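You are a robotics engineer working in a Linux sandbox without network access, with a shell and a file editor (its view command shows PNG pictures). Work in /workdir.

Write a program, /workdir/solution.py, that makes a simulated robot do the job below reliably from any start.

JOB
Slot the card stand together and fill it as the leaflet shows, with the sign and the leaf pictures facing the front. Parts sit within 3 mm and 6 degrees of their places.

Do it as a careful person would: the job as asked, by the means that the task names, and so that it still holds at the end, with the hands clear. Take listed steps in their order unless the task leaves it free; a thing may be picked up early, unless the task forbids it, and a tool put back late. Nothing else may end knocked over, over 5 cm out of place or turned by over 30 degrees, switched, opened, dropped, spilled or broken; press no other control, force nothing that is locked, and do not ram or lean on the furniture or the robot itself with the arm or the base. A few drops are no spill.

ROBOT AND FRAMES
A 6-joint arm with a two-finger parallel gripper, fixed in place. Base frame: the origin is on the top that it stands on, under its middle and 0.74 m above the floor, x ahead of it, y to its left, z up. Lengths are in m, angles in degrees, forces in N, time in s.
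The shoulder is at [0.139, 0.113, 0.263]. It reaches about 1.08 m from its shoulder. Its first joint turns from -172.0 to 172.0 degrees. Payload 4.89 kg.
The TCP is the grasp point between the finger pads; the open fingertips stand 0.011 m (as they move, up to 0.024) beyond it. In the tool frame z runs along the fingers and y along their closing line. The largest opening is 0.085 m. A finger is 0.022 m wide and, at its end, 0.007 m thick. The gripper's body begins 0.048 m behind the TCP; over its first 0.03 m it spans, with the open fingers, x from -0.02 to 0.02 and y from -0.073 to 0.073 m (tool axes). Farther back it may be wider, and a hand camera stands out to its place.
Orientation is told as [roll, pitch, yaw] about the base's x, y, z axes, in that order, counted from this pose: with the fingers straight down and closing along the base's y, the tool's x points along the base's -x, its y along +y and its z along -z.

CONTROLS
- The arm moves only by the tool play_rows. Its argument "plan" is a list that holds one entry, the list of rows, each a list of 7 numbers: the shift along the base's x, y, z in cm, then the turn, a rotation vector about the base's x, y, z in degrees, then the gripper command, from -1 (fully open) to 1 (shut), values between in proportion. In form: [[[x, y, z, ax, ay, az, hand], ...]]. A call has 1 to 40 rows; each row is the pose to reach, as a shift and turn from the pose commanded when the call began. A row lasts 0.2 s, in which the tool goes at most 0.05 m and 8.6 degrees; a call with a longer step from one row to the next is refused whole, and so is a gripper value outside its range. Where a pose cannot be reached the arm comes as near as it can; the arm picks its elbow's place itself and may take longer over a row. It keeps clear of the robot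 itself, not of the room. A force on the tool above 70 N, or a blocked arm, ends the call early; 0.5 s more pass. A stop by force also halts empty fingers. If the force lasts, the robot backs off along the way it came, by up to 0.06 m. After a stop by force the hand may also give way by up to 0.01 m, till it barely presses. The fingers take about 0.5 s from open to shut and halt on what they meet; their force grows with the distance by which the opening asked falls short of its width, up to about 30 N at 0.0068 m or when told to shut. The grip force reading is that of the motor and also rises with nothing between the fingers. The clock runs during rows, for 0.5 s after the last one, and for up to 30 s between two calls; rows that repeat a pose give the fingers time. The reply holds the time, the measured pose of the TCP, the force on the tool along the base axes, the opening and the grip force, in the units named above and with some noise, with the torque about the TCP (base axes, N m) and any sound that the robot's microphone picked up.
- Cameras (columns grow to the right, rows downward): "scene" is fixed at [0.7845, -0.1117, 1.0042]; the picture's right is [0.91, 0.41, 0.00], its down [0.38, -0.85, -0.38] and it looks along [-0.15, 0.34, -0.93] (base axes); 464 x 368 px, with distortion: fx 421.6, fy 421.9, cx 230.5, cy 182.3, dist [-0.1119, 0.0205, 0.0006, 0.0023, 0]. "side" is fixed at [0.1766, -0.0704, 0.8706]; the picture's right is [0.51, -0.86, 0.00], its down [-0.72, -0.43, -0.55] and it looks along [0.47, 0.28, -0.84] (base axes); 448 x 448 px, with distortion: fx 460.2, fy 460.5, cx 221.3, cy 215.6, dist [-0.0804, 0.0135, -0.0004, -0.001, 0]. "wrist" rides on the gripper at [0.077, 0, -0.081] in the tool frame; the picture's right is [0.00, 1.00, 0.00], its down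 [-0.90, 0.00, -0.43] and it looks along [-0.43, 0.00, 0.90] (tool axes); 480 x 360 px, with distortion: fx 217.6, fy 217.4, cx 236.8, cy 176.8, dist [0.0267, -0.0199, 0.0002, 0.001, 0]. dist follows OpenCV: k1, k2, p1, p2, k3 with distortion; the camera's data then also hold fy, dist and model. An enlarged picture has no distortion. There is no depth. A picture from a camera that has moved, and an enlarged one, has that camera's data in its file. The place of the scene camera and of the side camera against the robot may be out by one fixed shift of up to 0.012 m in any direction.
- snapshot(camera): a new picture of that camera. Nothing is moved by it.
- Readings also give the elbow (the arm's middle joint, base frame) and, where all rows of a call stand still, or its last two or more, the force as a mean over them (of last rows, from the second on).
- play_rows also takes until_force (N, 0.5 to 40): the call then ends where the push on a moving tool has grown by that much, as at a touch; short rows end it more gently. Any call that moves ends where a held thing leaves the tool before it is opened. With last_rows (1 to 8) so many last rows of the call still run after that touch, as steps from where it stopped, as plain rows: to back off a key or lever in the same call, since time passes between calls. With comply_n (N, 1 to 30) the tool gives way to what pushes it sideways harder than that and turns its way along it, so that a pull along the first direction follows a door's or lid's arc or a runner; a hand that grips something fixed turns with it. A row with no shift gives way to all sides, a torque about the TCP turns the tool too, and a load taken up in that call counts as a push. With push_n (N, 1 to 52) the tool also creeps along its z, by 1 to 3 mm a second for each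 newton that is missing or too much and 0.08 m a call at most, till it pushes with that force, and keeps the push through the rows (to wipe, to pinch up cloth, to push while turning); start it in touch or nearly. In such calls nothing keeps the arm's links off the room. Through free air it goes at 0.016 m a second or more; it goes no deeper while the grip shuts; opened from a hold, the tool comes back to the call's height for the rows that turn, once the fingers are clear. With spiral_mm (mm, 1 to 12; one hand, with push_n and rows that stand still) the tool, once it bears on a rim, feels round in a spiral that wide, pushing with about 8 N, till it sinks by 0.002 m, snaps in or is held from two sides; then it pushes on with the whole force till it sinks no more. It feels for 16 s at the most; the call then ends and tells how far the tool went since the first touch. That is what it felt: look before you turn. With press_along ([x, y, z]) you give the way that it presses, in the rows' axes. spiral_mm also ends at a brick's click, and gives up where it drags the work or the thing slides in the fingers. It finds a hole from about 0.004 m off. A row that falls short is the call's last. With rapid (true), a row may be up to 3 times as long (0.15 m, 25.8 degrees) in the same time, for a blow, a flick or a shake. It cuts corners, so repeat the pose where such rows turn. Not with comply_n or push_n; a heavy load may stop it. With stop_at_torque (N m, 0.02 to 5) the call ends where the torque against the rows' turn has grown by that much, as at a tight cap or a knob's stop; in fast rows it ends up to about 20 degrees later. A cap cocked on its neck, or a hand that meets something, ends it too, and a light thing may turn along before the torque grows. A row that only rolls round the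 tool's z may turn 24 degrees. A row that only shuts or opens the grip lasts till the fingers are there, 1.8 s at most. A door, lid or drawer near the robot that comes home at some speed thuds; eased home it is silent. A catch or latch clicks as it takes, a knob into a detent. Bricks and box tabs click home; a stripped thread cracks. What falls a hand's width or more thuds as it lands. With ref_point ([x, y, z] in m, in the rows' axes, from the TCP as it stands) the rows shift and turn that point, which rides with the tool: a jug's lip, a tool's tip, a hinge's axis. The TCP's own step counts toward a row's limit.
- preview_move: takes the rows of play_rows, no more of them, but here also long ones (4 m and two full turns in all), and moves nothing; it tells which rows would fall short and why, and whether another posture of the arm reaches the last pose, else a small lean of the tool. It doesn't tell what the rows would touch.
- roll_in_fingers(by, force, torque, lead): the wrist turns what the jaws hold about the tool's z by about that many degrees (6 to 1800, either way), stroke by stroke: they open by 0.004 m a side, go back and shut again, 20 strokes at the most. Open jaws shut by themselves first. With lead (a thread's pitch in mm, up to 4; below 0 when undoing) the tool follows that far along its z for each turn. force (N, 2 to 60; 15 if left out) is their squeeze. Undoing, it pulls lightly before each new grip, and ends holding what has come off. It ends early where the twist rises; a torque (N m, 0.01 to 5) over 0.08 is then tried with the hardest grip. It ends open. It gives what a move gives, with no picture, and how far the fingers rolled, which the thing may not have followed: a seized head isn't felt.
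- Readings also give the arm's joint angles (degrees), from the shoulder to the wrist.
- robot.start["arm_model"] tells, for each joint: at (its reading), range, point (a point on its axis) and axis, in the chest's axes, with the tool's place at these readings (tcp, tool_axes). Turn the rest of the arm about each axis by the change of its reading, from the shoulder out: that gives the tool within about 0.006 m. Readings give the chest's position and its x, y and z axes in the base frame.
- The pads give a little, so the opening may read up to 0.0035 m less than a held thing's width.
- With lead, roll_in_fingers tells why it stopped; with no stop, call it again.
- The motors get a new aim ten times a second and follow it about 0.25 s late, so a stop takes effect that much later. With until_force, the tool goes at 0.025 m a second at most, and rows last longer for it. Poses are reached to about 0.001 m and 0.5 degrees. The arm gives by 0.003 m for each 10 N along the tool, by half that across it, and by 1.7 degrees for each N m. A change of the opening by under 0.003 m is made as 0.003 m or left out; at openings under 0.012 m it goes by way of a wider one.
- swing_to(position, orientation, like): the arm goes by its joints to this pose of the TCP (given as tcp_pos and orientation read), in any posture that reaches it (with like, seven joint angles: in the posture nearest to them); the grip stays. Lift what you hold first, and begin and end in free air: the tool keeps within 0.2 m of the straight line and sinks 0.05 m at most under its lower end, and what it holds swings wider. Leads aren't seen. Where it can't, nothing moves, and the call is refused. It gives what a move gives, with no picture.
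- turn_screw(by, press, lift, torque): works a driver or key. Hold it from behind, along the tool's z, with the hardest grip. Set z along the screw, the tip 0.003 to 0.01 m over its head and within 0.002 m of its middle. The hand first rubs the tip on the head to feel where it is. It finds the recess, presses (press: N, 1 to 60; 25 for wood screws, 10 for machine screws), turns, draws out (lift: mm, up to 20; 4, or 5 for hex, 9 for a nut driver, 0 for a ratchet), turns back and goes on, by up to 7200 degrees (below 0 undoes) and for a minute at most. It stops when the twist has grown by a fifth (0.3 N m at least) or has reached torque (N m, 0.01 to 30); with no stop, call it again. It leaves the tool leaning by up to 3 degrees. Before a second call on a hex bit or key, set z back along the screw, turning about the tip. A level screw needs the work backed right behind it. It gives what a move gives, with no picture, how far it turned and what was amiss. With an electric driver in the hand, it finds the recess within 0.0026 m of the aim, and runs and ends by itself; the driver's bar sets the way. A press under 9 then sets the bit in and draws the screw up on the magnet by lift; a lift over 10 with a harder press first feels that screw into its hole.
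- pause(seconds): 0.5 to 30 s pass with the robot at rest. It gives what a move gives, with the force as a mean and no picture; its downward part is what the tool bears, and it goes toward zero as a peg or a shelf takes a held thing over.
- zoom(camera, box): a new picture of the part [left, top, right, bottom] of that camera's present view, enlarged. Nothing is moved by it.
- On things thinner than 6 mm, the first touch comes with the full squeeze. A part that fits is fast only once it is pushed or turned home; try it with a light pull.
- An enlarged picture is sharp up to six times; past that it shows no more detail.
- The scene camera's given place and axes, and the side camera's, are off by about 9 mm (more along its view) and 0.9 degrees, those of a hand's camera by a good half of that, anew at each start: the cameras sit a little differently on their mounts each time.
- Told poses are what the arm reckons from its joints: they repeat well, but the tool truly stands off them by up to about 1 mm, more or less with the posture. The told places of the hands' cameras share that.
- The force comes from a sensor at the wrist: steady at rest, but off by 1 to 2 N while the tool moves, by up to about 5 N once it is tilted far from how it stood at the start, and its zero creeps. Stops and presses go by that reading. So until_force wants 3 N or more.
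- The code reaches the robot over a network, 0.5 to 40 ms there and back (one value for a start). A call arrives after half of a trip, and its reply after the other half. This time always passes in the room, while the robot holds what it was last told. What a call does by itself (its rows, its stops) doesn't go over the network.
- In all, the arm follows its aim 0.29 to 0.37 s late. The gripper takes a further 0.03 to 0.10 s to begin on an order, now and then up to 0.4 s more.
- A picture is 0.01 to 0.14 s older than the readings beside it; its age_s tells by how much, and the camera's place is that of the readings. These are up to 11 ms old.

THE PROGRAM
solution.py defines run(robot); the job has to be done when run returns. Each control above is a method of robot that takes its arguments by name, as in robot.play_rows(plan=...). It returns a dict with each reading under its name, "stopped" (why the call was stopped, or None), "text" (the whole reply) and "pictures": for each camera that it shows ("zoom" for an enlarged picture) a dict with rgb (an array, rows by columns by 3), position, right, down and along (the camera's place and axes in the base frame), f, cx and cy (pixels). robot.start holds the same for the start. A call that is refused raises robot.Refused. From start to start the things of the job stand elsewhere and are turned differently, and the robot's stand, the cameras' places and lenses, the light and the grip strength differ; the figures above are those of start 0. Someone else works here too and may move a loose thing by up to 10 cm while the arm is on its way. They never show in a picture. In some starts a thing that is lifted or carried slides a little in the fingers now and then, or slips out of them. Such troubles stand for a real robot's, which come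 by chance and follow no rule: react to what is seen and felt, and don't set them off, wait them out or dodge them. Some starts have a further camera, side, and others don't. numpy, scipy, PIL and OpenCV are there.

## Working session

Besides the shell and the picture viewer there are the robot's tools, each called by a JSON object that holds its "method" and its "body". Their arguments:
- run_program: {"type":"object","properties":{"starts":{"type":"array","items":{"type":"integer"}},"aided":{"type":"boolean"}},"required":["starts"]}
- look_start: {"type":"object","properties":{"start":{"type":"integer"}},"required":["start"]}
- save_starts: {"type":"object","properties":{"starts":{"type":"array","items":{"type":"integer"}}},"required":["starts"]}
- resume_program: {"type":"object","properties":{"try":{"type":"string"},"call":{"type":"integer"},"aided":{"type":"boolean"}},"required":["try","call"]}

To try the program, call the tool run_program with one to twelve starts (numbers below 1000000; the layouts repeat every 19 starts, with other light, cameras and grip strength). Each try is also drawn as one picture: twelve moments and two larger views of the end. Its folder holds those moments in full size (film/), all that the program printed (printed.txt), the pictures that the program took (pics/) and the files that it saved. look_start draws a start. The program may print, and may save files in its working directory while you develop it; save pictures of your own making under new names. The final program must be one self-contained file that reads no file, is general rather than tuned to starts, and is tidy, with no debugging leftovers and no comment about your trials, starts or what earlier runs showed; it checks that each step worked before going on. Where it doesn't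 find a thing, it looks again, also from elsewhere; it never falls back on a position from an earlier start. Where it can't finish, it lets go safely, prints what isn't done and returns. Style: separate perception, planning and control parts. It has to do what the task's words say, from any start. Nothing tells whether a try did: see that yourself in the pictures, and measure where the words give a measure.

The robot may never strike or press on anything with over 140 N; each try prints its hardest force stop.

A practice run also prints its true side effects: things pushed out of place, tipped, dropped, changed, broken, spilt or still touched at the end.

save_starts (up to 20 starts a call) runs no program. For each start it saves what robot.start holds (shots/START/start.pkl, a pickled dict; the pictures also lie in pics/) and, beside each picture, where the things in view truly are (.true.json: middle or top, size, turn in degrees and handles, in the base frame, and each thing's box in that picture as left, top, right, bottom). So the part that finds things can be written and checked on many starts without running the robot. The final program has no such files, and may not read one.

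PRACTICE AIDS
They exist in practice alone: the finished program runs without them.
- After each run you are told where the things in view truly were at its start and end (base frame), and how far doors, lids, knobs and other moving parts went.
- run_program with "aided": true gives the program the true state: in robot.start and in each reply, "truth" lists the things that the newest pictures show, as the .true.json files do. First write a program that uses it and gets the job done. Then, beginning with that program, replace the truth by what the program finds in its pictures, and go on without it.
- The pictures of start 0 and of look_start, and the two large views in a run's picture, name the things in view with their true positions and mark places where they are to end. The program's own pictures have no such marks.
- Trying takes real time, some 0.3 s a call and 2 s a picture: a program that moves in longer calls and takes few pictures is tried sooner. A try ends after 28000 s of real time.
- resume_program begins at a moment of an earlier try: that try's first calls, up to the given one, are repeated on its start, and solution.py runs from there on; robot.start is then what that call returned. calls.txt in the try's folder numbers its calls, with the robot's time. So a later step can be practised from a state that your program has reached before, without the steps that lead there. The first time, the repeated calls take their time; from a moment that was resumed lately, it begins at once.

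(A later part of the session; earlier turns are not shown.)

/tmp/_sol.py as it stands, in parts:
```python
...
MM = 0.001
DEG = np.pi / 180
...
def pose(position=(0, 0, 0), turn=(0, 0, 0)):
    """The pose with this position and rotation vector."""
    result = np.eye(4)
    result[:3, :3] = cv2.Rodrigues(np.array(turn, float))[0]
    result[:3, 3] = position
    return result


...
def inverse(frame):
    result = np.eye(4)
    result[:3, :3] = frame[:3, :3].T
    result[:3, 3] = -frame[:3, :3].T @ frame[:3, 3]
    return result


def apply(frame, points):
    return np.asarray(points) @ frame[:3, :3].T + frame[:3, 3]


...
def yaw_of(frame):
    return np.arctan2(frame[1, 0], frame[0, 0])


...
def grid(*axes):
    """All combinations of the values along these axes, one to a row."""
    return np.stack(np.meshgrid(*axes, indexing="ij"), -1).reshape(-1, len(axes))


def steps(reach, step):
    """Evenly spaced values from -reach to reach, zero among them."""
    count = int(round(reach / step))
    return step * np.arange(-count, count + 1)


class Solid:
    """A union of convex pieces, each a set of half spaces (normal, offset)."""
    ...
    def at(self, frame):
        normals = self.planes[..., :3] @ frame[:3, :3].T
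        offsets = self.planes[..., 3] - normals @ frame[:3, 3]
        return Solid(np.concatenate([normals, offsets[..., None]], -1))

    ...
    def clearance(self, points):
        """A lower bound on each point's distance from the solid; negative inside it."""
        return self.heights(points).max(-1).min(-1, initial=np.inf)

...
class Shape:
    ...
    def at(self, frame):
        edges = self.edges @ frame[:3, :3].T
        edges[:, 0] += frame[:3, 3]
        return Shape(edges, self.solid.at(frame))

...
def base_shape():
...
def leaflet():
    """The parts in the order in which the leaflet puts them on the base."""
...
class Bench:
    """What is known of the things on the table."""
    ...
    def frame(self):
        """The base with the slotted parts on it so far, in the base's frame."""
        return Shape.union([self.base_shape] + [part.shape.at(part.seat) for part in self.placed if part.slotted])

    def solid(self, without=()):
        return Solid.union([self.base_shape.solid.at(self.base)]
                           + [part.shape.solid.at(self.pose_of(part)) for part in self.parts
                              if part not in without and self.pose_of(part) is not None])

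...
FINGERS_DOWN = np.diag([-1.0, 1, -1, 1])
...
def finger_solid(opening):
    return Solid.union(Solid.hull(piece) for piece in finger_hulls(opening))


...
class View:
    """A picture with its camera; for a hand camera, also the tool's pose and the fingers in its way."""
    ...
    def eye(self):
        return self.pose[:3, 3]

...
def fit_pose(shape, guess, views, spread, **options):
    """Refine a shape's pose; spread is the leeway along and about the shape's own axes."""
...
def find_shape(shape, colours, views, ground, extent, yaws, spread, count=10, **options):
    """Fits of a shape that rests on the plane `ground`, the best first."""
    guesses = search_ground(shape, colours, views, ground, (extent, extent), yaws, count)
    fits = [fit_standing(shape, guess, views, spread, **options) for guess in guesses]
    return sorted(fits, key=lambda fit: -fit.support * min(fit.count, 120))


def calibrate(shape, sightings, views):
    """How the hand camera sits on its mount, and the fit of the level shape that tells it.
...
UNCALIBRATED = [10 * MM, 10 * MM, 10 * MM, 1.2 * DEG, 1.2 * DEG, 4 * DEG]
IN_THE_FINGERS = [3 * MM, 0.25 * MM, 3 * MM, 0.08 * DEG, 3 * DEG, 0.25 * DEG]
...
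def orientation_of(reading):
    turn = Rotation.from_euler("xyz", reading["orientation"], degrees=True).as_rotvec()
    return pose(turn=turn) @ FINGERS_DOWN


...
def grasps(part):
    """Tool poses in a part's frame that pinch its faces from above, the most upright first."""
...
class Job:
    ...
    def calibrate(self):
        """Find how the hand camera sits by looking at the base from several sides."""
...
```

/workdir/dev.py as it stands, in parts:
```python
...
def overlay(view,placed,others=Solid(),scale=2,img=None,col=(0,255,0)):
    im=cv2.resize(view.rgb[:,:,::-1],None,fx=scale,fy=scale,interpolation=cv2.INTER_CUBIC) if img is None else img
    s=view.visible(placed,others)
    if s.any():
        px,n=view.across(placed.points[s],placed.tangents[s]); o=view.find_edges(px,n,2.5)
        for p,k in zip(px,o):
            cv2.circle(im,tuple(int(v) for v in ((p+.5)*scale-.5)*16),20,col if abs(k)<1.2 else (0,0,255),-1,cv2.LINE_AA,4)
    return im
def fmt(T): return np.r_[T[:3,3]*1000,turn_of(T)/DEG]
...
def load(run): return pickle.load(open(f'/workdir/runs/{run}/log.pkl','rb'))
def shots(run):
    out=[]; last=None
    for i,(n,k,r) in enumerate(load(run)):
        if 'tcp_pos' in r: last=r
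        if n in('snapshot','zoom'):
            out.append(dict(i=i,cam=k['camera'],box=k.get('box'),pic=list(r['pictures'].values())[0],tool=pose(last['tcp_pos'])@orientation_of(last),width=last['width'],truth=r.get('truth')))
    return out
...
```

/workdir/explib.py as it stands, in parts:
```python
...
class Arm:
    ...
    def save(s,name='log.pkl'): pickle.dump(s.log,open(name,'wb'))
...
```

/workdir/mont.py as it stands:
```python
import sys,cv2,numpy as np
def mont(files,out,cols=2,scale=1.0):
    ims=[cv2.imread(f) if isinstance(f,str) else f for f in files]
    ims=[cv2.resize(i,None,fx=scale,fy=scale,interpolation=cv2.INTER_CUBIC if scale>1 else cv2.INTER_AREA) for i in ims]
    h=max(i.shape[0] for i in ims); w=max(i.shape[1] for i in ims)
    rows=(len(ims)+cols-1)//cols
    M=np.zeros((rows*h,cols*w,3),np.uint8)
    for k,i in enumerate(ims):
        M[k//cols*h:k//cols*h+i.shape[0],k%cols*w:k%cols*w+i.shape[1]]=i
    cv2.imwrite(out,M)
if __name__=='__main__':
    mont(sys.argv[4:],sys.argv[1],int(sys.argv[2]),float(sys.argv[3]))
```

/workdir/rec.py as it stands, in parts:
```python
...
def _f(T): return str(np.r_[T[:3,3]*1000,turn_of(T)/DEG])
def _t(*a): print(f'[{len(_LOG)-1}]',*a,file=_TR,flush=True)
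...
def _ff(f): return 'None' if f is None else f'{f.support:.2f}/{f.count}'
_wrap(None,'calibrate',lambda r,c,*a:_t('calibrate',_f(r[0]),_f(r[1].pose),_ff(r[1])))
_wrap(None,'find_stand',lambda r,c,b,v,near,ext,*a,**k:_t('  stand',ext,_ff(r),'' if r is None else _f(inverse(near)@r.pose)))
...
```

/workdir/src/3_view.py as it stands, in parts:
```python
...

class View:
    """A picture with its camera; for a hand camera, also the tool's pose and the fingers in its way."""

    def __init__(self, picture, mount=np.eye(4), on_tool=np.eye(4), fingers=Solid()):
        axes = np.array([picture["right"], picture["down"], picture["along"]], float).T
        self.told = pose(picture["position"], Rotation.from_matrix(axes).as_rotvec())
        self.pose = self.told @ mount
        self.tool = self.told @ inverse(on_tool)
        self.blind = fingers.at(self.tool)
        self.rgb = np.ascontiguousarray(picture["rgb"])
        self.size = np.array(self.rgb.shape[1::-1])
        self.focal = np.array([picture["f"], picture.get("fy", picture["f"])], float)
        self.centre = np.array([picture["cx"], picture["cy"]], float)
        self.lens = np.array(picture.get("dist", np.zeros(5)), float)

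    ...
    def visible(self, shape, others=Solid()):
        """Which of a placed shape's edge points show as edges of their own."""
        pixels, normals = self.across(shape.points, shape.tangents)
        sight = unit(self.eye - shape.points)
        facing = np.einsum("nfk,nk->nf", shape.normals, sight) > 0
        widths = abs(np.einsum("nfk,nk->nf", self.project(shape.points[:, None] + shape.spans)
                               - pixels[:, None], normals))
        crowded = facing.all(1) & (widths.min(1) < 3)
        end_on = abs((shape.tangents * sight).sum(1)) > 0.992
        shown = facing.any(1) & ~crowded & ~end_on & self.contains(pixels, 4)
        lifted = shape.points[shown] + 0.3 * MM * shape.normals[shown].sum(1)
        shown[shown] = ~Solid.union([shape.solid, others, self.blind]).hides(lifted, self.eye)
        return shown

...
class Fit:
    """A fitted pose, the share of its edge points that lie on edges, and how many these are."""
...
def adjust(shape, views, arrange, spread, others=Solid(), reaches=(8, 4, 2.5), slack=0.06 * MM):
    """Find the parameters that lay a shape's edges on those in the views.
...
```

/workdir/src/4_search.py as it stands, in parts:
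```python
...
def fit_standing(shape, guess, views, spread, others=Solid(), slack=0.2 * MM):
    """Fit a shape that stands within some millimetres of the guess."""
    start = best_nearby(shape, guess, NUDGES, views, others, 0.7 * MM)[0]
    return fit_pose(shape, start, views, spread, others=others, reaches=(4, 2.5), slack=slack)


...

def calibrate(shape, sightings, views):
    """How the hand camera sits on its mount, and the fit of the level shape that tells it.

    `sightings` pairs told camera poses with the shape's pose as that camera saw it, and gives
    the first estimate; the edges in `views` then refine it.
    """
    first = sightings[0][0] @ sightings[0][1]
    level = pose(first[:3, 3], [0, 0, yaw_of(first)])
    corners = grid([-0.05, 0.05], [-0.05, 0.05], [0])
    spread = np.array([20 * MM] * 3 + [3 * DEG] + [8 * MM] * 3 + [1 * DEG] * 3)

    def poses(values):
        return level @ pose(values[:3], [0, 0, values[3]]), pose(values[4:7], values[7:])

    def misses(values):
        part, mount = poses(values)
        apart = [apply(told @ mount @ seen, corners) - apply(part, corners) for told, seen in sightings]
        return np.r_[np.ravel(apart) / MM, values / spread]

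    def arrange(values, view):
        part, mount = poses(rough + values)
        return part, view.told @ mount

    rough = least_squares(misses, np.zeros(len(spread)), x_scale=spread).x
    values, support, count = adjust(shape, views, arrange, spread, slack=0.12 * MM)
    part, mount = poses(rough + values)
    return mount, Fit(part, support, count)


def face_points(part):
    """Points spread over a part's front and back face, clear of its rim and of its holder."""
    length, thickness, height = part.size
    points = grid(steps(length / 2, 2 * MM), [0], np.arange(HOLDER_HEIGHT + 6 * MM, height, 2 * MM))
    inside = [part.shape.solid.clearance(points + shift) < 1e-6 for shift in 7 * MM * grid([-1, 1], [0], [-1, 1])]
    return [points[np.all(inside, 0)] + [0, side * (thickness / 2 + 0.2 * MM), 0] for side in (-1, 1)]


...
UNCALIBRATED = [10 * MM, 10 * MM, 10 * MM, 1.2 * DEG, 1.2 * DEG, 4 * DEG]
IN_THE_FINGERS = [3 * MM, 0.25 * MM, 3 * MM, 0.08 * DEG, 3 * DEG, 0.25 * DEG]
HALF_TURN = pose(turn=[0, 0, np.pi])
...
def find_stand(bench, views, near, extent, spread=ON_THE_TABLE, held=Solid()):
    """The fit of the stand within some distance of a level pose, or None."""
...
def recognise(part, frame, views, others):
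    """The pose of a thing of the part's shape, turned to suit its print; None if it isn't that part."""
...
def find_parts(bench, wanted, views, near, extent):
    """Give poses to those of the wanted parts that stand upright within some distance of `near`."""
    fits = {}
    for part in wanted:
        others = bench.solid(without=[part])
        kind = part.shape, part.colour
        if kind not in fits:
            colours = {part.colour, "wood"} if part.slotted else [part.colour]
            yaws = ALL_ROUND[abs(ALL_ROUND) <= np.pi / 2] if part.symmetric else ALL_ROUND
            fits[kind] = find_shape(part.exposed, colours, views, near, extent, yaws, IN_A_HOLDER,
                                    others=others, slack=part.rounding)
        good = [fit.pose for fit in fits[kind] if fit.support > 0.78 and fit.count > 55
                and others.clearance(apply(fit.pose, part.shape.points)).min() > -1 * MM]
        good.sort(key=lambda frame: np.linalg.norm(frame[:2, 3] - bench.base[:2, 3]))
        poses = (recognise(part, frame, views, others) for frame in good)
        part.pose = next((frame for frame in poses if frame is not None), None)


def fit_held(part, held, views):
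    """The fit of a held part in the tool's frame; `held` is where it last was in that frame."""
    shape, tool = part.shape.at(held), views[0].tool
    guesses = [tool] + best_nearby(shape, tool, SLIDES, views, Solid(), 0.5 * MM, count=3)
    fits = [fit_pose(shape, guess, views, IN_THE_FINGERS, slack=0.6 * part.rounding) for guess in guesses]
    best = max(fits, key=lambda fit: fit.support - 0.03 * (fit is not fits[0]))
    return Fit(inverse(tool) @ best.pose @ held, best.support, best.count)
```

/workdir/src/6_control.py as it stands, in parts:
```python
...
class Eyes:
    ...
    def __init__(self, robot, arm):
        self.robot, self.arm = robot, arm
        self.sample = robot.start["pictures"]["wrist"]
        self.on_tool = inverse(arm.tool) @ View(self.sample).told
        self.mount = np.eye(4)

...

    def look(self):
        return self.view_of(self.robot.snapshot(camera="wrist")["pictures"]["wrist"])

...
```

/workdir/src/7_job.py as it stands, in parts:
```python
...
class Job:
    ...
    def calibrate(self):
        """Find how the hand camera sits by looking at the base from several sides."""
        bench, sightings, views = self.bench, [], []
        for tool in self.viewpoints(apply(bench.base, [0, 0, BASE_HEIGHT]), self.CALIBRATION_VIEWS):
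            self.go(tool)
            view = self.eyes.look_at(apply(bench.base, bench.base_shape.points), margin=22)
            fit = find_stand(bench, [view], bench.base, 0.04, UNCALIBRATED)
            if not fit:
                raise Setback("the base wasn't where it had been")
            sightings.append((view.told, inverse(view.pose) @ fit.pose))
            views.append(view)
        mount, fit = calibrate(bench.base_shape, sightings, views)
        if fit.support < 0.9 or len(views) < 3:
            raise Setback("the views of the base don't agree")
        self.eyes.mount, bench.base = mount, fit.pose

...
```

View /tmp/m.png

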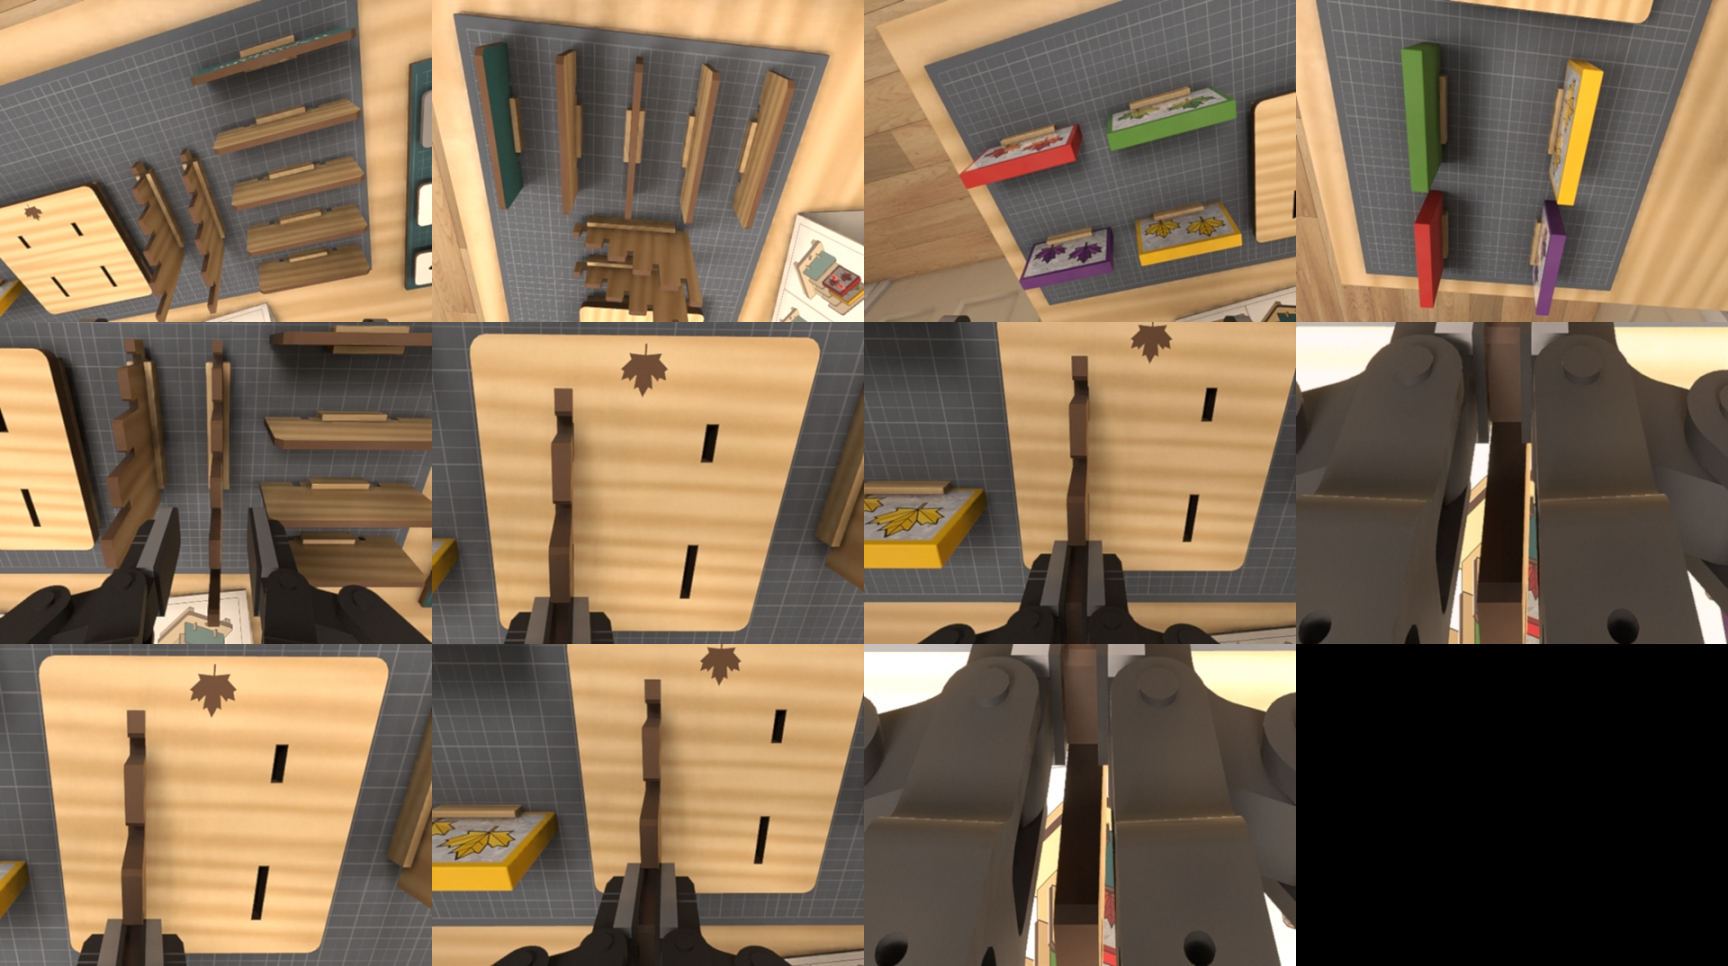

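```bash
cd /workdir && cat >> dev.py <<'EOF'
def pv(t): return pose(np.array(t[:3])*MM,np.array(t[3:])*DEG)
class Run:
    def __init__(s,run):
        import re
        s.L=load(run); s.S={x['i']:x for x in shots(run)}; st=s.L[0][2]
        s.on_tool=inverse(pose(st['tcp_pos'])@orientation_of(st))@View(st['pictures']['wrist']).told
        s.trace=open(f'/workdir/runs/{run}/trace.txt').read()
        m=re.findall(r'calibrate \[(.*?)\] \[(.*?)\]',s.trace)
        if m: s.mount,s.base=[pv([float(v) for v in x.split()]) for x in m[-1]]
        else: s.mount=np.eye(4)
    def view(s,i): return View(s.S[i]['pic'],s.mount,s.on_tool,finger_solid(s.S[i]['width']))
    def tool(s,i):
        while 'tcp_pos' not in s.L[i][2]: i-=1
        return pose(s.L[i][2]['tcp_pos'])@orientation_of(s.L[i][2])
EOF
cat > t8.py <<'EOF'
from dev import *
R=Run('008_start0'); P=leaflet(); p=P[0]
held=inverse(next(grasps(p)))
ims=[]
for ii in ((30,31),(50,51)):
    vs=[R.view(i) for i in ii]
    print(fmt(inverse(R.tool(ii[0]))@vs[0].tool))
    for sp in (IN_THE_FINGERS,[3*MM,2*MM,3*MM,.08*DEG,3*DEG,1*DEG],[3*MM,2*MM,3*MM,1*DEG,3*DEG,1*DEG]):
        f=fit_pose(p.shape.at(held),vs[0].tool,vs,sp,slack=.1*MM)
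        print(fmt(inverse(vs[0].tool)@f.pose),f.support,f.count)
    ims+=[overlay(v,p.shape.at(f.pose@held)) for v in vs]
mont(ims,'/tmp/m.png',2,.9)
EOF
python t8.py
```

```text
[-0.52  1.57  0.07  0.02  0.09  0.01]
[ 1.   -0.8  -0.22 -0.01 -0.33 -0.59] 0.676829268292683 111
[ 1.   -0.84 -0.21 -0.05 -0.35 -0.67] 0.7012195121951219 115
[ 0.99 -0.9  -0.21 -0.23 -0.34 -0.74] 0.7134146341463414 117
[-0.93  1.33  0.2   0.01  0.12  0.07]
[ 0.91 -1.18 -0.17  0.1  -0.23 -0.15] 0.75 126
[ 0.89 -1.37 -0.16  0.02 -0.22 -0.03] 0.8022598870056498 142
[ 0.92 -0.7  -0.18  0.56 -0.23 -0.19] 0.7529411764705882 128
```

View /tmp/m.png

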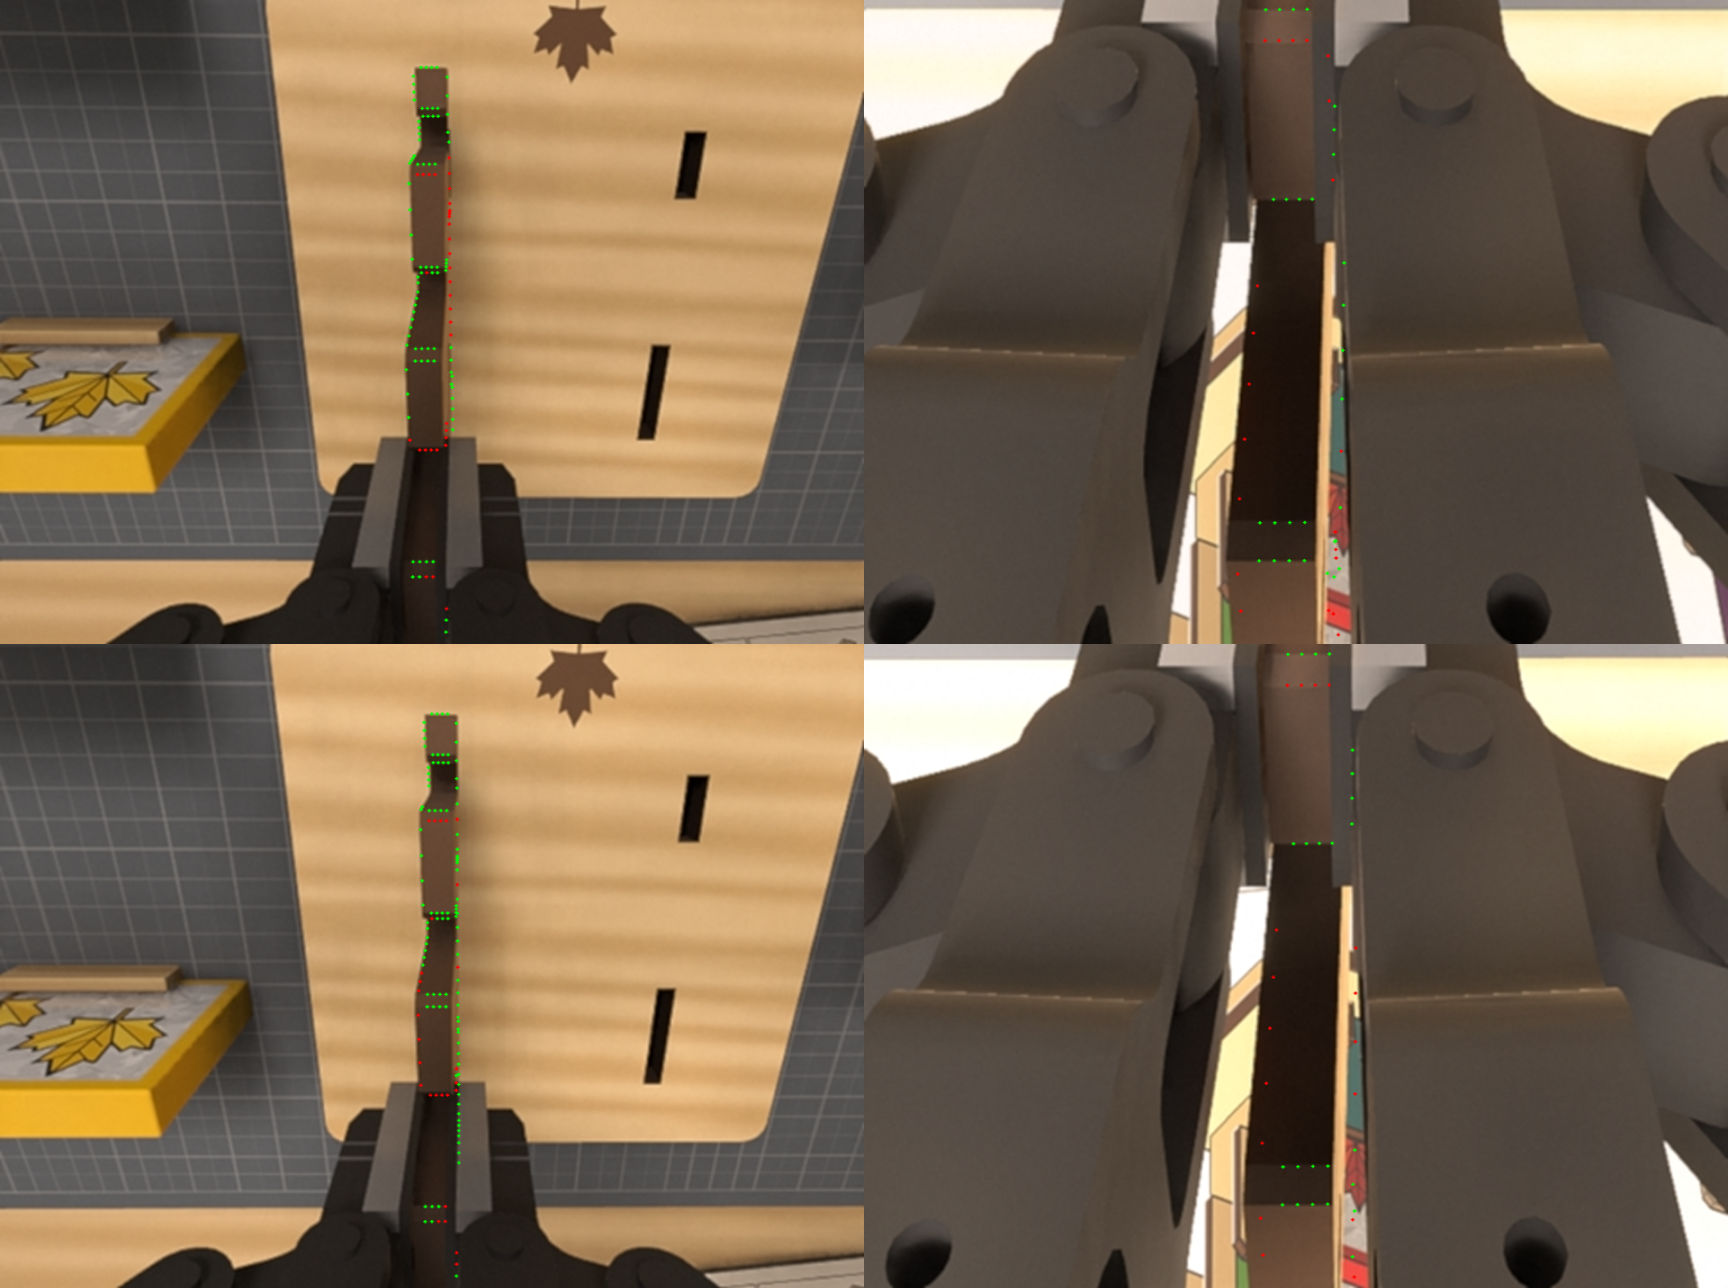

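```bash
cd /workdir && cat > t9.py <<'EOF'
from dev import *
np.set_printoptions(precision=2)
for run in ('008_start0','007_start5','007_start14'):
    L=load(run); st=L[0][2]
    T=pose(st['tcp_pos'])@orientation_of(st); print(run,fmt(inverse(T)@View(st['pictures']['wrist']).told), st['pictures']['wrist']['position'].tolist())
    for s in shots(run)[:16:(1 if run[2]=='8' else 2)]:
        c=View(s['pic'])
        print(s['i'],fmt(inverse(s['tool'])@c.told)[:3], (s['tool'][:3,3]*1000).round(), round(yaw_of(s['tool']@FINGERS_DOWN)/DEG), np.array(s['pic']['position']).tolist(), s['pic'].get('age_s'))
EOF
python t9.py
```

```text
008_start0 [ 78.    -0.9  -81.6  -20.02 -20.05  88.33] [0.4488, -0.1621, 0.3796]
2 [ 77.66  -0.28 -82.28] [606. 190. 265.] 17 [0.5195, 0.163, 0.3324] 0.041
4 [ 77.67  -0.52 -81.81] [657. 221. 221.] 0 [0.5789, 0.2207, 0.3024] 0.048
6 [ 77.5   -0.59 -82.23] [582. 221. 205.] 0 [0.4775, 0.2215, 0.2471] 0.041
8 [ 77.09   0.83 -82.05] [657. 147. 204.] 89 [0.655, 0.0424, 0.246] 0.055
10 [ 77.44   0.84 -81.71] [657. 256. 188.] 90 [0.6558, 0.1933, 0.2812] 0.056
12 [ 77.64   0.54 -82.07] [615. 179. 210.] 45 [0.5431, 0.1086, 0.2615] 0.031
14 [ 77.49   0.6  -81.61] [401. 142. 305.] 75 [0.3771, 0.0543, 0.3716] 0.028
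16 [ 77.53  -0.24 -81.66] [348. 204. 306.] 5 [0.2579, 0.1958, 0.3729] 0.034
18 [ 77.46   0.61 -81.72] [880. 143. 305.] 75 [0.8566, 0.0564, 0.3722] 0.031
20 [ 77.62  -0.34 -81.68] [830. 206. 305.] 5 [0.7394, 0.1967, 0.3722] 0.037
22 [ 77.24   1.05 -81.66] [469. 218. 155.] 90 [0.4688, 0.1414, 0.2372] 0.047
29 [ 77.34   0.71 -81.66] [696. 247. 142.] 90 [0.6952, 0.1701, 0.2235] 0.048
30 [ 77.34   0.71 -81.66] [696. 247. 142.] 90 [0.6952, 0.1701, 0.2235] 0.045
31 [ 77.34   0.71 -81.66] [696. 247. 142.] 90 [0.6952, 0.1701, 0.2235] 0.041
39 [ 77.22   0.54 -81.73] [694. 248. 141.] 89 [0.6931, 0.1717, 0.2231] 0.027
40 [ 77.22   0.54 -81.63] [694. 248. 141.] 89 [0.6931, 0.1717, 0.223] 0.023
007_start5 [ 76.9    0.56 -82.1  -20.03 -19.97  88.36] [0.5185, 0.0705, 0.3964]
2 [ 77.64   0.84 -81.86] [ 627. -319.  215.] -45 [0.5721, -0.2642, 0.2972] 0.013
5 [ 77.07   0.56 -81.86] [ 575. -266.  198.] -45 [0.5015, -0.1914, 0.2396] 0.022
8 [ 76.49   0.7  -81.74] [ 574. -378.  197.] 45 [0.5006, -0.4511, 0.2383] 0.032
11 [ 76.24   0.77 -81.92] [ 652. -301.  184.] 45 [0.6077, -0.3432, 0.2781] 0.041
14 [ 76.61   0.41 -81.51] [ 710. -549.  300.] 30 [0.6278, -0.596, 0.3595] 0.018
17 [ 77.21   0.7  -81.84] [ 714. -456.  301.] -35 [0.6357, -0.3999, 0.3603] 0.028
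20 [ 77.41   0.41 -82.13] [ 430. -155.  315.] -35 [0.3672, -0.1106, 0.3968] 0.028
23 [ 76.11   0.64 -81.78] [ 384. -229.  301.] 45 [0.3171, -0.2956, 0.3599] 0.016
007_start14 [ 77.04  -0.53 -81.77 -19.99 -20.08  88.34] [0.4971, 0.1183, 0.4417]
2 [ 76.78  -0.59 -81.83] [756. 217. 216.] 1 [0.6789, 0.2155, 0.2974] 0.032
5 [ 76.6   -0.87 -81.4 ] [682. 216. 197.] 1 [0.5779, 0.2136, 0.2387] 0.049
8 [ 77.32   0.13 -81.96] [761. 138. 197.] 91 [0.7628, 0.0334, 0.2387] 0.035
11 [ 77.37  -0.06 -81.9 ] [760. 248. 184.] 91 [0.7608, 0.1859, 0.2782] 0.05
14 [ 76.81  -0.78 -81.45] [914. 184. 300.] 11 [0.8208, 0.1653, 0.3591] 0.024
17 [ 76.82  -0.72 -81.57] [501. 189. 315.] 11 [0.426, 0.1734, 0.3966] 0.035
20 [ 77.62  -0.11 -81.36] [523. 106. 301.] 91 [0.5246, 0.0099, 0.36] 0.022
```

```bash
cd /workdir && cat > t10.py <<'EOF'
from dev import *
B=base_shape()
def cal(S,idx,on_tool,mode,g):
    sg=[];vs=[]
    for i in idx:
        s=S[i]; v=View(s['pic'],np.eye(4),on_tool,finger_solid(s['width']))
        T=s['tool']@on_tool
        if mode=='read': v.told=T
        if mode=='mix':
            t=v.tool.copy(); t[:3,3]=s['tool'][:3,3]; v.told=t@on_tool
        v.pose=v.told.copy()
        f=find_shape(B,['wood'],[v],g,.04,steps(9*DEG,3*DEG),UNCALIBRATED,count=3)[0]
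        sg.append((v.told,inverse(v.pose)@f.pose)); vs.append(v)
    m,f=calibrate(B,sg,vs)
    res=[fmt(inverse(f.pose)@fit_pose(B,f.pose,[v],[5*MM,5*MM,5*MM,1e-5,1e-5,.02]).pose)[[0,1,2,5]] for v in vs]
    return m,f,np.array(res)
for run in ['008_start0']+[f'007_start{k}' for k in (1,2,3,5,11,14)]:
    L=load(run); st=L[0][2]; S=shots(run)
    on_tool=inverse(pose(st['tcp_pos'])@orientation_of(st))@View(st['pictures']['wrist']).told
    tr=[t for t in st['truth'] if t['name']=='stand base'][0]
    g=pose([*tr['centre'][:2],.009],[0,0,tr['yaw']*DEG])
    for mode in ('told','read','mix'):
        m,f,res=cal(S,range(1,6) if run[2]=='8' else range(0,8,2),on_tool,mode,g)
        print(run,mode,fmt(on_tool@m)[:3],fmt(m)[3:],fmt(inverse(g)@f.pose)[[0,1,2,5]],'res',res.std(0))
print(S[0]['pic']['right'].tolist())
EOF
python t10.py
```

```text
008_start0 told [ 73.91   3.86 -77.27] [-0.07  0.65 -0.21] [-1.02  0.11  0.66  0.2 ] res [0.12 0.05 0.22 0.03]
008_start0 read [ 72.75   5.61 -77.19] [0.01 0.44 0.06] [-0.45  0.64  0.24 -0.1 ] res [0.17 0.11 0.04 0.03]
008_start0 mix [ 72.85   4.75 -77.03] [-0.07  0.66 -0.23] [-0.25  0.63  0.23  0.22] res [0.13 0.06 0.13 0.03]
007_start1 told [ 76.38   3.65 -86.79] [ 0.08 -0.25 -0.06] [-0.1  -0.01  0.2  -0.52] res [0.19 0.18 0.12 0.01]
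007_start1 read [ 76.04   3.66 -86.65] [ 0.1  -0.36 -0.31] [-0.15 -0.53  0.35 -0.37] res [0.13 0.11 0.15 0.04]
007_start1 mix [ 76.07   2.97 -86.63] [ 0.1  -0.27 -0.18] [-0.01 -0.69  0.32 -0.43] res [0.18 0.15 0.13 0.02]
007_start2 told [ 79.57   3.44 -84.63] [0.16 0.13 0.7 ] [0.84 1.12 0.85 0.05] res [0.08 0.04 0.08 0.03]
007_start2 read [ 80.63   2.5  -82.69] [0.1  0.13 0.89] [ 0.27  0.36 -0.61 -0.14] res [0.09 0.09 0.17 0.04]
007_start2 mix [ 80.38   2.35 -82.94] [0.14 0.18 0.83] [ 0.34  0.47 -0.4  -0.05] res [0.07 0.06 0.15 0.02]
007_start3 told [ 79.32  -0.7  -84.55] [ 0.06  0.57 -0.51] [ 0.74 -0.11  0.44 -0.  ] res [0.11 0.05 0.06 0.06]
007_start3 read [ 79.82  -0.92 -83.83] [ 0.01  0.74 -0.32] [ 0.17  0.1  -0.14 -0.12] res [0.05 0.03 0.11 0.05]
007_start3 mix [ 79.81  -0.56 -83.84] [ 0.05  0.61 -0.36] [ 0.15  0.06 -0.18 -0.12] res [0.05 0.04 0.12 0.05]
007_start5 told [ 80.94  -2.38 -79.24] [-0.25 -0.76  0.34] [-0.43  0.45 -0.25  0.23] res [0.08 0.05 0.07 0.03]
007_start5 read [ 80.57  -3.22 -79.23] [-0.16 -0.66 -0.04] [ 0.05 -0.22 -0.12  0.62] res [0.19 0.18 0.12 0.05]
007_start5 mix [ 80.62  -3.23 -79.  ] [-0.19 -0.65  0.13] [ 0.11 -0.1  -0.3   0.45] res [0.13 0.14 0.12 0.02]
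007_start11 told [ 77.18   5.68 -75.57] [-0.17  0.45  0.49] [-0.85  0.03 -0.19 -0.11] res [0.1  0.04 0.18 0.04]
007_start11 read [ 77.1    4.47 -75.46] [-0.15  0.5   0.61] [-0.35 -0.66 -0.4  -0.24] res [0.09 0.05 0.14 0.03]
007_start11 mix [ 77.14   4.59 -75.18] [-0.2   0.49  0.56] [-0.16 -0.67 -0.59 -0.16] res [0.04 0.02 0.14 0.02]
007_start14 told [ 69.72   5.76 -71.44] [-0.38 -0.1  -0.23] [-0.71 -1.19  0.17 -0.07] res [0.1  0.06 0.23 0.07]
007_start14 read [ 69.07   5.49 -71.42] [-0.24  0.22 -0.47] [-0.91 -0.18 -0.03  0.28] res [0.05 0.05 0.13 0.06]
007_start14 mix [ 69.09   4.85 -71.49] [-0.29  0.34 -0.68] [-0.72 -0.36  0.13  0.53] res [0.04 0.06 0.06 0.04]
[-0.0161, 0.9999, -0.0013]
```

```bash
cd /workdir && python - <<'EOF'
s=open('src/3_view.py').read()
s=s.replace('''    def __init__(self, picture, mount=np.eye(4), on_tool=np.eye(4), fingers=Solid()):
        axes = np.array([picture["right"], picture["down"], picture["along"]], float).T
        self.told = pose(picture["position"], Rotation.from_matrix(axes).as_rotvec())
        self.pose = self.told @ mount
        self.tool = self.told @ inverse(on_tool)
        self.blind = fingers.at(self.tool)
''','''    def __init__(self, picture, tool=None, camera=np.eye(4), fingers=Solid()):
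        self.tool = told_pose(picture) if tool is None else tool
        self.pose = self.tool @ camera
        self.blind = fingers.at(self.tool)
''')
s=s.replace('''class View:''','''def told_pose(picture):
    axes = np.array([picture["right"], picture["down"], picture["along"]], float).T
    return pose(picture["position"], Rotation.from_matrix(axes).as_rotvec())


class View:''')
s=s.replace('''for a hand camera, also the tool's pose and the fingers in its way."""''','''a hand camera and the fingers in its way ride on a tool pose."""''')
s=s.replace('''        facing = np.einsum("nfk,nk->nf", shape.normals, sight) > 0
''','''        squareness = np.einsum("nfk,nk->nf", shape.normals, sight)
        facing = squareness > 0
''').replace('''        crowded = facing.all(1) & (widths.min(1) < 3)
''','''        crowded = ((widths < 3) & (facing.all(1)[:, None] | (facing & (squareness < 0.08)))).any(1)
''')
open('src/3_view.py','w').write(s)

s=open('src/4_search.py').read()
i=s.index('def calibrate'); j=s.index('def face_points')
s=s[:i]+'''def calibrate(shape, views, sightings):
    """The hand camera's pose on the tool, and the fit of the level shape that tells it.

    `sightings` are the shape's poses as each of the views has it. They give the first estimate,
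    which the edges in the views then refine.
    """
    level = pose(sightings[0][:3, 3], [0, 0, yaw_of(sightings[0])])
    on_tool = inverse(views[0].tool) @ views[0].pose
    seen = [inverse(view.pose) @ sighting for view, sighting in zip(views, sightings)]
    corners = grid([-0.05, 0.05], [-0.05, 0.05], [0])
    spread = np.array([20 * MM] * 3 + [3 * DEG] + [8 * MM] * 3 + [1 * DEG] * 3)

    def poses(values):
        return level @ pose(values[:3], [0, 0, values[3]]), on_tool @ pose(values[4:7], values[7:])

    def misses(values):
        part, camera = poses(values)
        apart = [apply(view.tool @ camera @ frame, corners) - apply(part, corners) for view, frame in zip(views, seen)]
        return np.r_[np.ravel(apart) / MM, values / spread]

    def arrange(values, view):
        part, camera = poses(rough + values)
        return part, view.tool @ camera

    rough = least_squares(misses, np.zeros(len(spread)), x_scale=spread).x
    values, support, count = adjust(shape, views, arrange, spread, slack=0.12 * MM)
    part, camera = poses(rough + values)
    return camera, Fit(part, support, count)


'''+s[j:]
s=s.replace("IN_THE_FINGERS = [3 * MM, 0.25 * MM, 3 * MM, 0.08 * DEG, 3 * DEG, 0.25 * DEG]","IN_THE_FINGERS = [3 * MM, 1.2 * MM, 3 * MM, 0.05 * DEG, 3 * DEG, 0.5 * DEG]")
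s=s.replace('''        good = [fit.pose for fit in fits[kind] if fit.support > 0.78 and fit.count > 55
                and others.clearance(apply(fit.pose, part.shape.points)).min() > -1 * MM]
        good.sort(key=lambda frame: np.linalg.norm(frame[:2, 3] - bench.base[:2, 3]))
        poses = (recognise(part, frame, views, others) for frame in good)
''','''        poses = (recognise(part, fit.pose, views, others) for fit in fits[kind]
                 if fit.support > 0.78 and fit.count > 55
                 and others.clearance(apply(fit.pose, np.mean(face_points(part), 0))).min() > 0)
''')
open('src/4_search.py','w').write(s)

s=open('src/6_control.py').read()
i=s.index('        self.on_tool = inverse'); j=s.index('    def look(self)')
s=s[:i]+'''        self.told = inverse(arm.tool) @ told_pose(self.sample)
        self.camera = self.told

    def view_of(self, picture):
        """The tool's position is taken from the arm's reading, its turn from the finer camera data."""
        tool = told_pose(picture) @ inverse(self.told)
        tool[:3, 3] = self.arm.tool[:3, 3]
        return View(picture, tool, self.camera, finger_solid(self.arm.width))

    def expected(self):
        """The camera as it now stands, without a new picture."""
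        return View(self.sample, self.arm.tool, self.camera, finger_solid(self.arm.width))

'''+s[j:]
open('src/6_control.py','w').write(s)
s=open('src/7_job.py').read()
s=s.replace("sightings.append((view.told, inverse(view.pose) @ fit.pose))","sightings.append(fit.pose)")
s=s.replace("mount, fit = calibrate(bench.base_shape, sightings, views)","camera, fit = calibrate(bench.base_shape, views, sightings)").replace("self.eyes.mount, bench.base = mount, fit.pose","self.eyes.camera, bench.base = camera, fit.pose")
open('src/7_job.py','w').write(s)
s=open('dev.py').read()
i=s.index('class Run:')
s=s[:i]+'''class Run:
    def __init__(s,run):
        import re
        s.L=load(run); s.S={x['i']:x for x in shots(run)}; st=s.L[0][2]
        s.told=inverse(pose(st['tcp_pos'])@orientation_of(st))@told_pose(st['pictures']['wrist']); s.camera=s.told
        s.trace=open(f'/workdir/runs/{run}/trace.txt').read()
        if os.path.exists(f'/workdir/runs/{run}/cal.npy'): s.camera,s.base=np.load(f'/workdir/runs/{run}/cal.npy')
    def view(s,i):
        x=s.S[i]; T=told_pose(x['pic'])@inverse(s.told); T[:3,3]=x['tool'][:3,3]
        return View(x['pic'],T,s.camera,finger_solid(x['width']))
    def tool(s,i):
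        while 'tcp_pos' not in s.L[i][2]: i-=1
        return pose(s.L[i][2]['tcp_pos'])@orientation_of(s.L[i][2])
    def truth(s,i):
        while not s.L[i][2].get('truth'): i-=1
        return s.L[i][2]['truth']
'''
open('dev.py','w').write(s)
s=open('rec.py').read()
s=s.replace("lambda r,c,*a:_t('calibrate',_f(r[0]),_f(r[1].pose),_ff(r[1]))","lambda r,c,*a:(np.save('cal.npy',[r[0],r[1].pose]),_t('calibrate',(r[0][:3,3]*1000).round(1),_f(r[1].pose),_ff(r[1])))")
open('rec.py','w').write(s)
EOF
cat > t8.py <<'EOF'
from dev import *
R=Run('008_start0'); P=leaflet(); p=P[0]; b=Bench(); b.base=pose([.66,.231,.009])
vs=[R.view(i) for i in (4,6,8,10,12)]
R.camera,f=calibrate(b.base_shape,vs,[find_stand(b,[v],b.base,.04,UNCALIBRATED).pose for v in vs]); b.base=f.pose
np.save('runs/008_start0/cal.npy',[R.camera,b.base])
print(fmt(R.camera),fmt(f.pose))
for ii,x in(((14,16),-.24),((18,20),.24)):
    find_parts(b,[p for p in b.parts if p.pose is None],[R.view(i) for i in ii],b.base@pose([x,0,0]),.2)
print([fmt(inverse(b.base)@p.pose)[[0,1,5]].round().tolist() for p in b.parts])
held=inverse(next(grasps(p)))
ims=[]
for ii in ((30,31),(40,41),(50,51)):
    vs=[R.view(i) for i in ii]
    for w in (vs,vs[:1]):
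        f=fit_held(p,held,w)
        print(fmt(f.pose@inverse(held)),f.support,f.count)
    f=fit_held(p,held,vs)
    st=find_stand(b,[R.view(ii[0]-1)],b.base,0,held=p.shape.solid.at(vs[0].tool@f.pose))
    print('   at contact',fmt(inverse(st.pose@p.seat)@R.tool(ii[0]+7)@f.pose))
    ims+=[overlay(v,p.shape.at(v.tool@f.pose)) for v in vs]
mont(ims[:2],'/tmp/m.png',2,.9)
EOF
python t8.py
```

```text
Traceback (most recent call last):
  File "/workdir/t8.py", line 4, in <module>
    R.camera,f=calibrate(b.base_shape,vs,[find_stand(b,[v],b.base,.04,UNCALIBRATED).pose for v in vs]); b.base=f.pose
                                          ^^^^^^^^^^^^^^^^^^^^^^^^^^^^^^^^^^^^^^^^^^^^^^
AttributeError: 'NoneType' object has no attribute 'pose'
```

View /tmp/m.png

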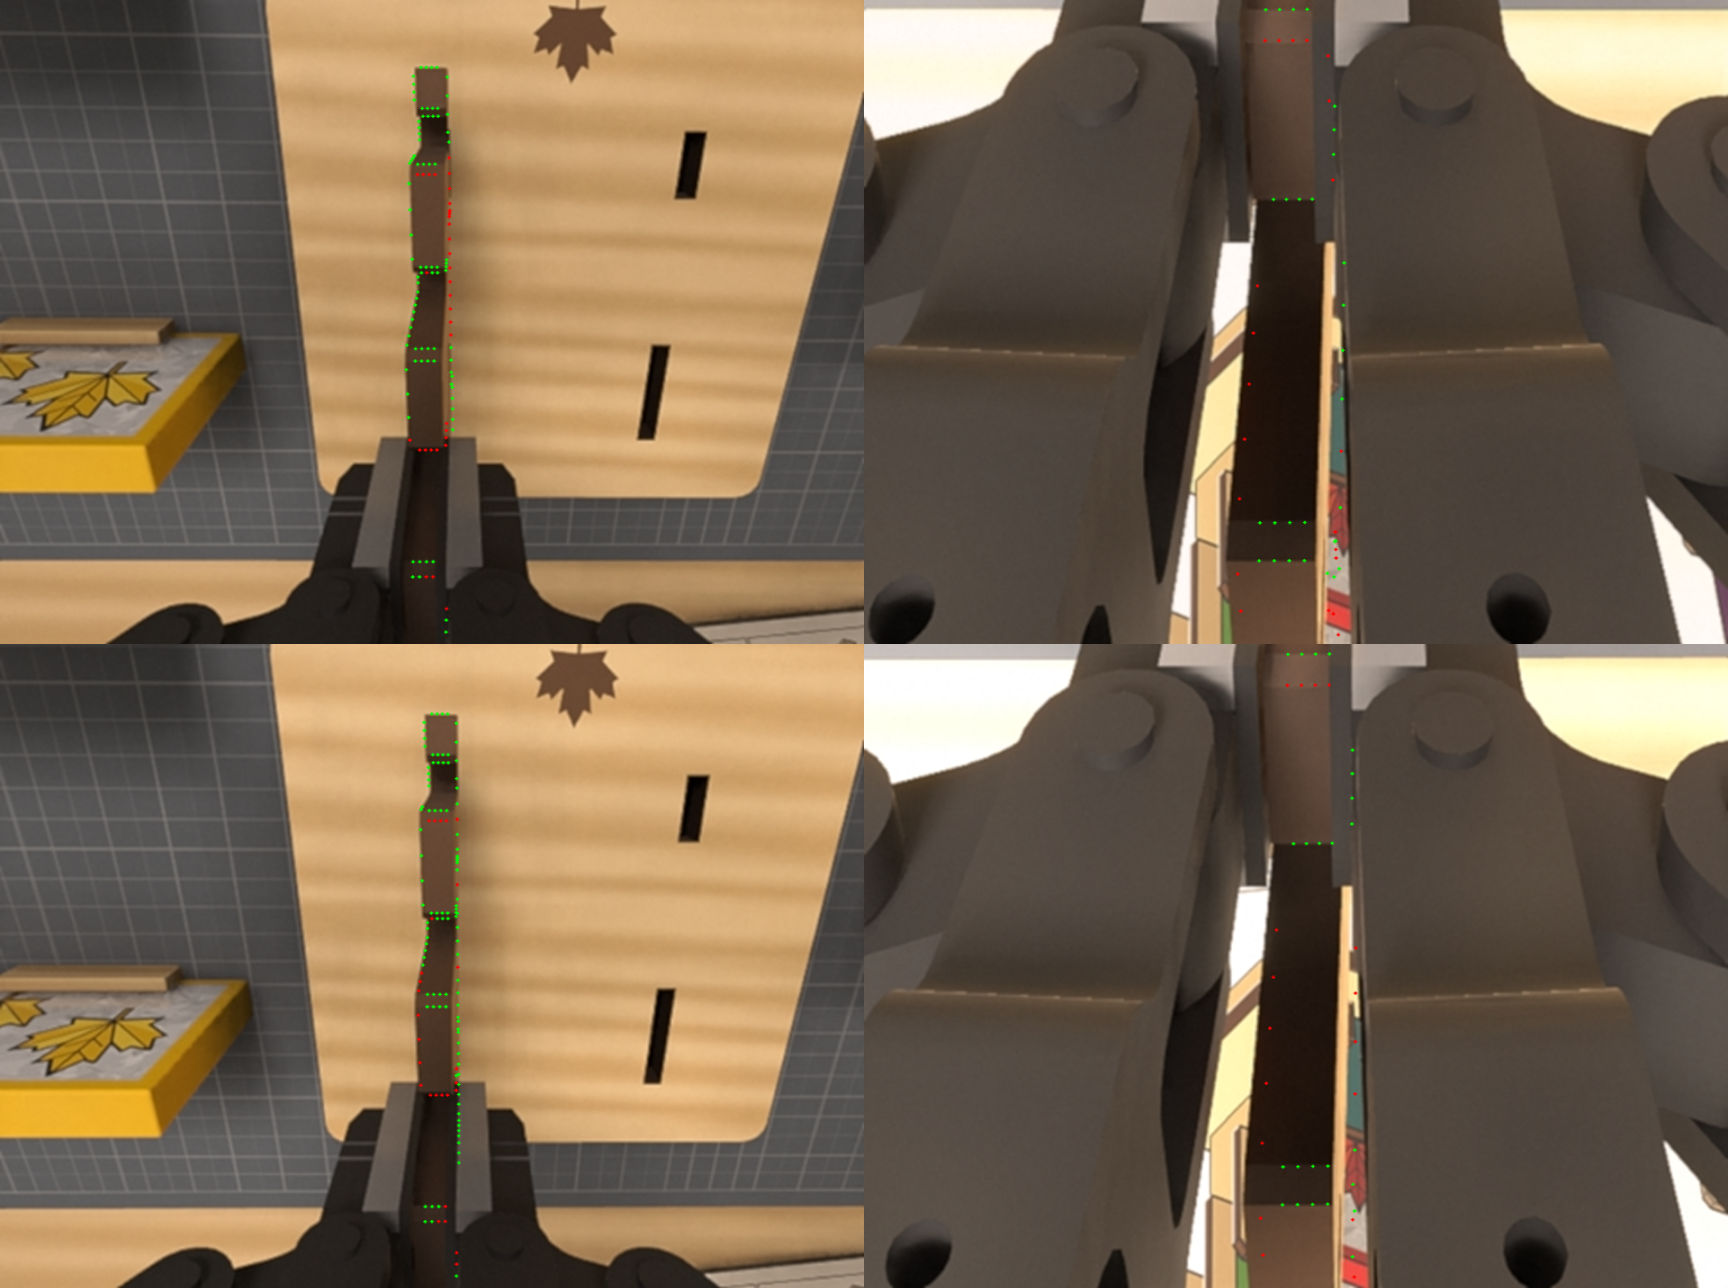

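```bash
cd /workdir && python - <<'EOF'
s=open('src/4_search.py').read()
s=s.replace('''    return fit_pose(shape, start, views, spread, others=others, reaches=(4, 2.5), slack=slack)
''','''    reaches = (12, 7, 4, 2.5) if spread[2] > 5 * MM else (4, 2.5)
    return fit_pose(shape, start, views, spread, others=others, reaches=reaches, slack=slack)
''')
open('src/4_search.py','w').write(s)
EOF
cat > t11.py <<'EOF'
from dev import *
b=Bench()
for k in (1,5,11,14):
    run=f'007_start{k}'; open(f'runs/{run}/trace.txt','a').close()
    R=Run(run); tr=R.L[0][2]['truth'][0]; o=[]
    for i in (2,3,6,9,12):
        for dz in (-.008,0,.008):
            g=pose([tr['centre'][0]+.01,tr['centre'][1]-.01,.009+dz],[0,0,tr['yaw']*DEG])
            f=find_stand(b,[R.view(i)],g,.04,UNCALIBRATED)
            o.append('-' if f is None else f'{f.support:.2f}')
        o.append('|')
    print(k,*o)
EOF
python t11.py; python t8.py
```

```text
1 1.00 1.00 1.00 | 1.00 1.00 - | 1.00 1.00 - | 1.00 1.00 - | - - - |
5 1.00 1.00 1.00 | - 1.00 1.00 | - 1.00 1.00 | - 1.00 1.00 | - - - |
11 1.00 1.00 1.00 | - 1.00 1.00 | - 1.00 1.00 | - 1.00 1.00 | - - - |
14 - 1.00 1.00 | - 1.00 1.00 | - 1.00 1.00 | - 1.00 1.00 | - - - |
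[ 72.84   4.74 -77.03 -20.52 -19.61  87.95] [659.75 231.63   9.23   0.     0.     0.22]Traceback (most recent call last):
  File "/workdir/t8.py", line 9, in <module>
    print([fmt(inverse(b.base)@p.pose)[[0,1,5]].round().tolist() for p in b.parts])
               ~~~~~~~~~~~~~~~^~~~~~~
ValueError: matmul: Input operand 1 does not have enough dimensions (has 0, gufunc core with signature (n?,k),(k,m?)->(n?,m?) requires 1)
```

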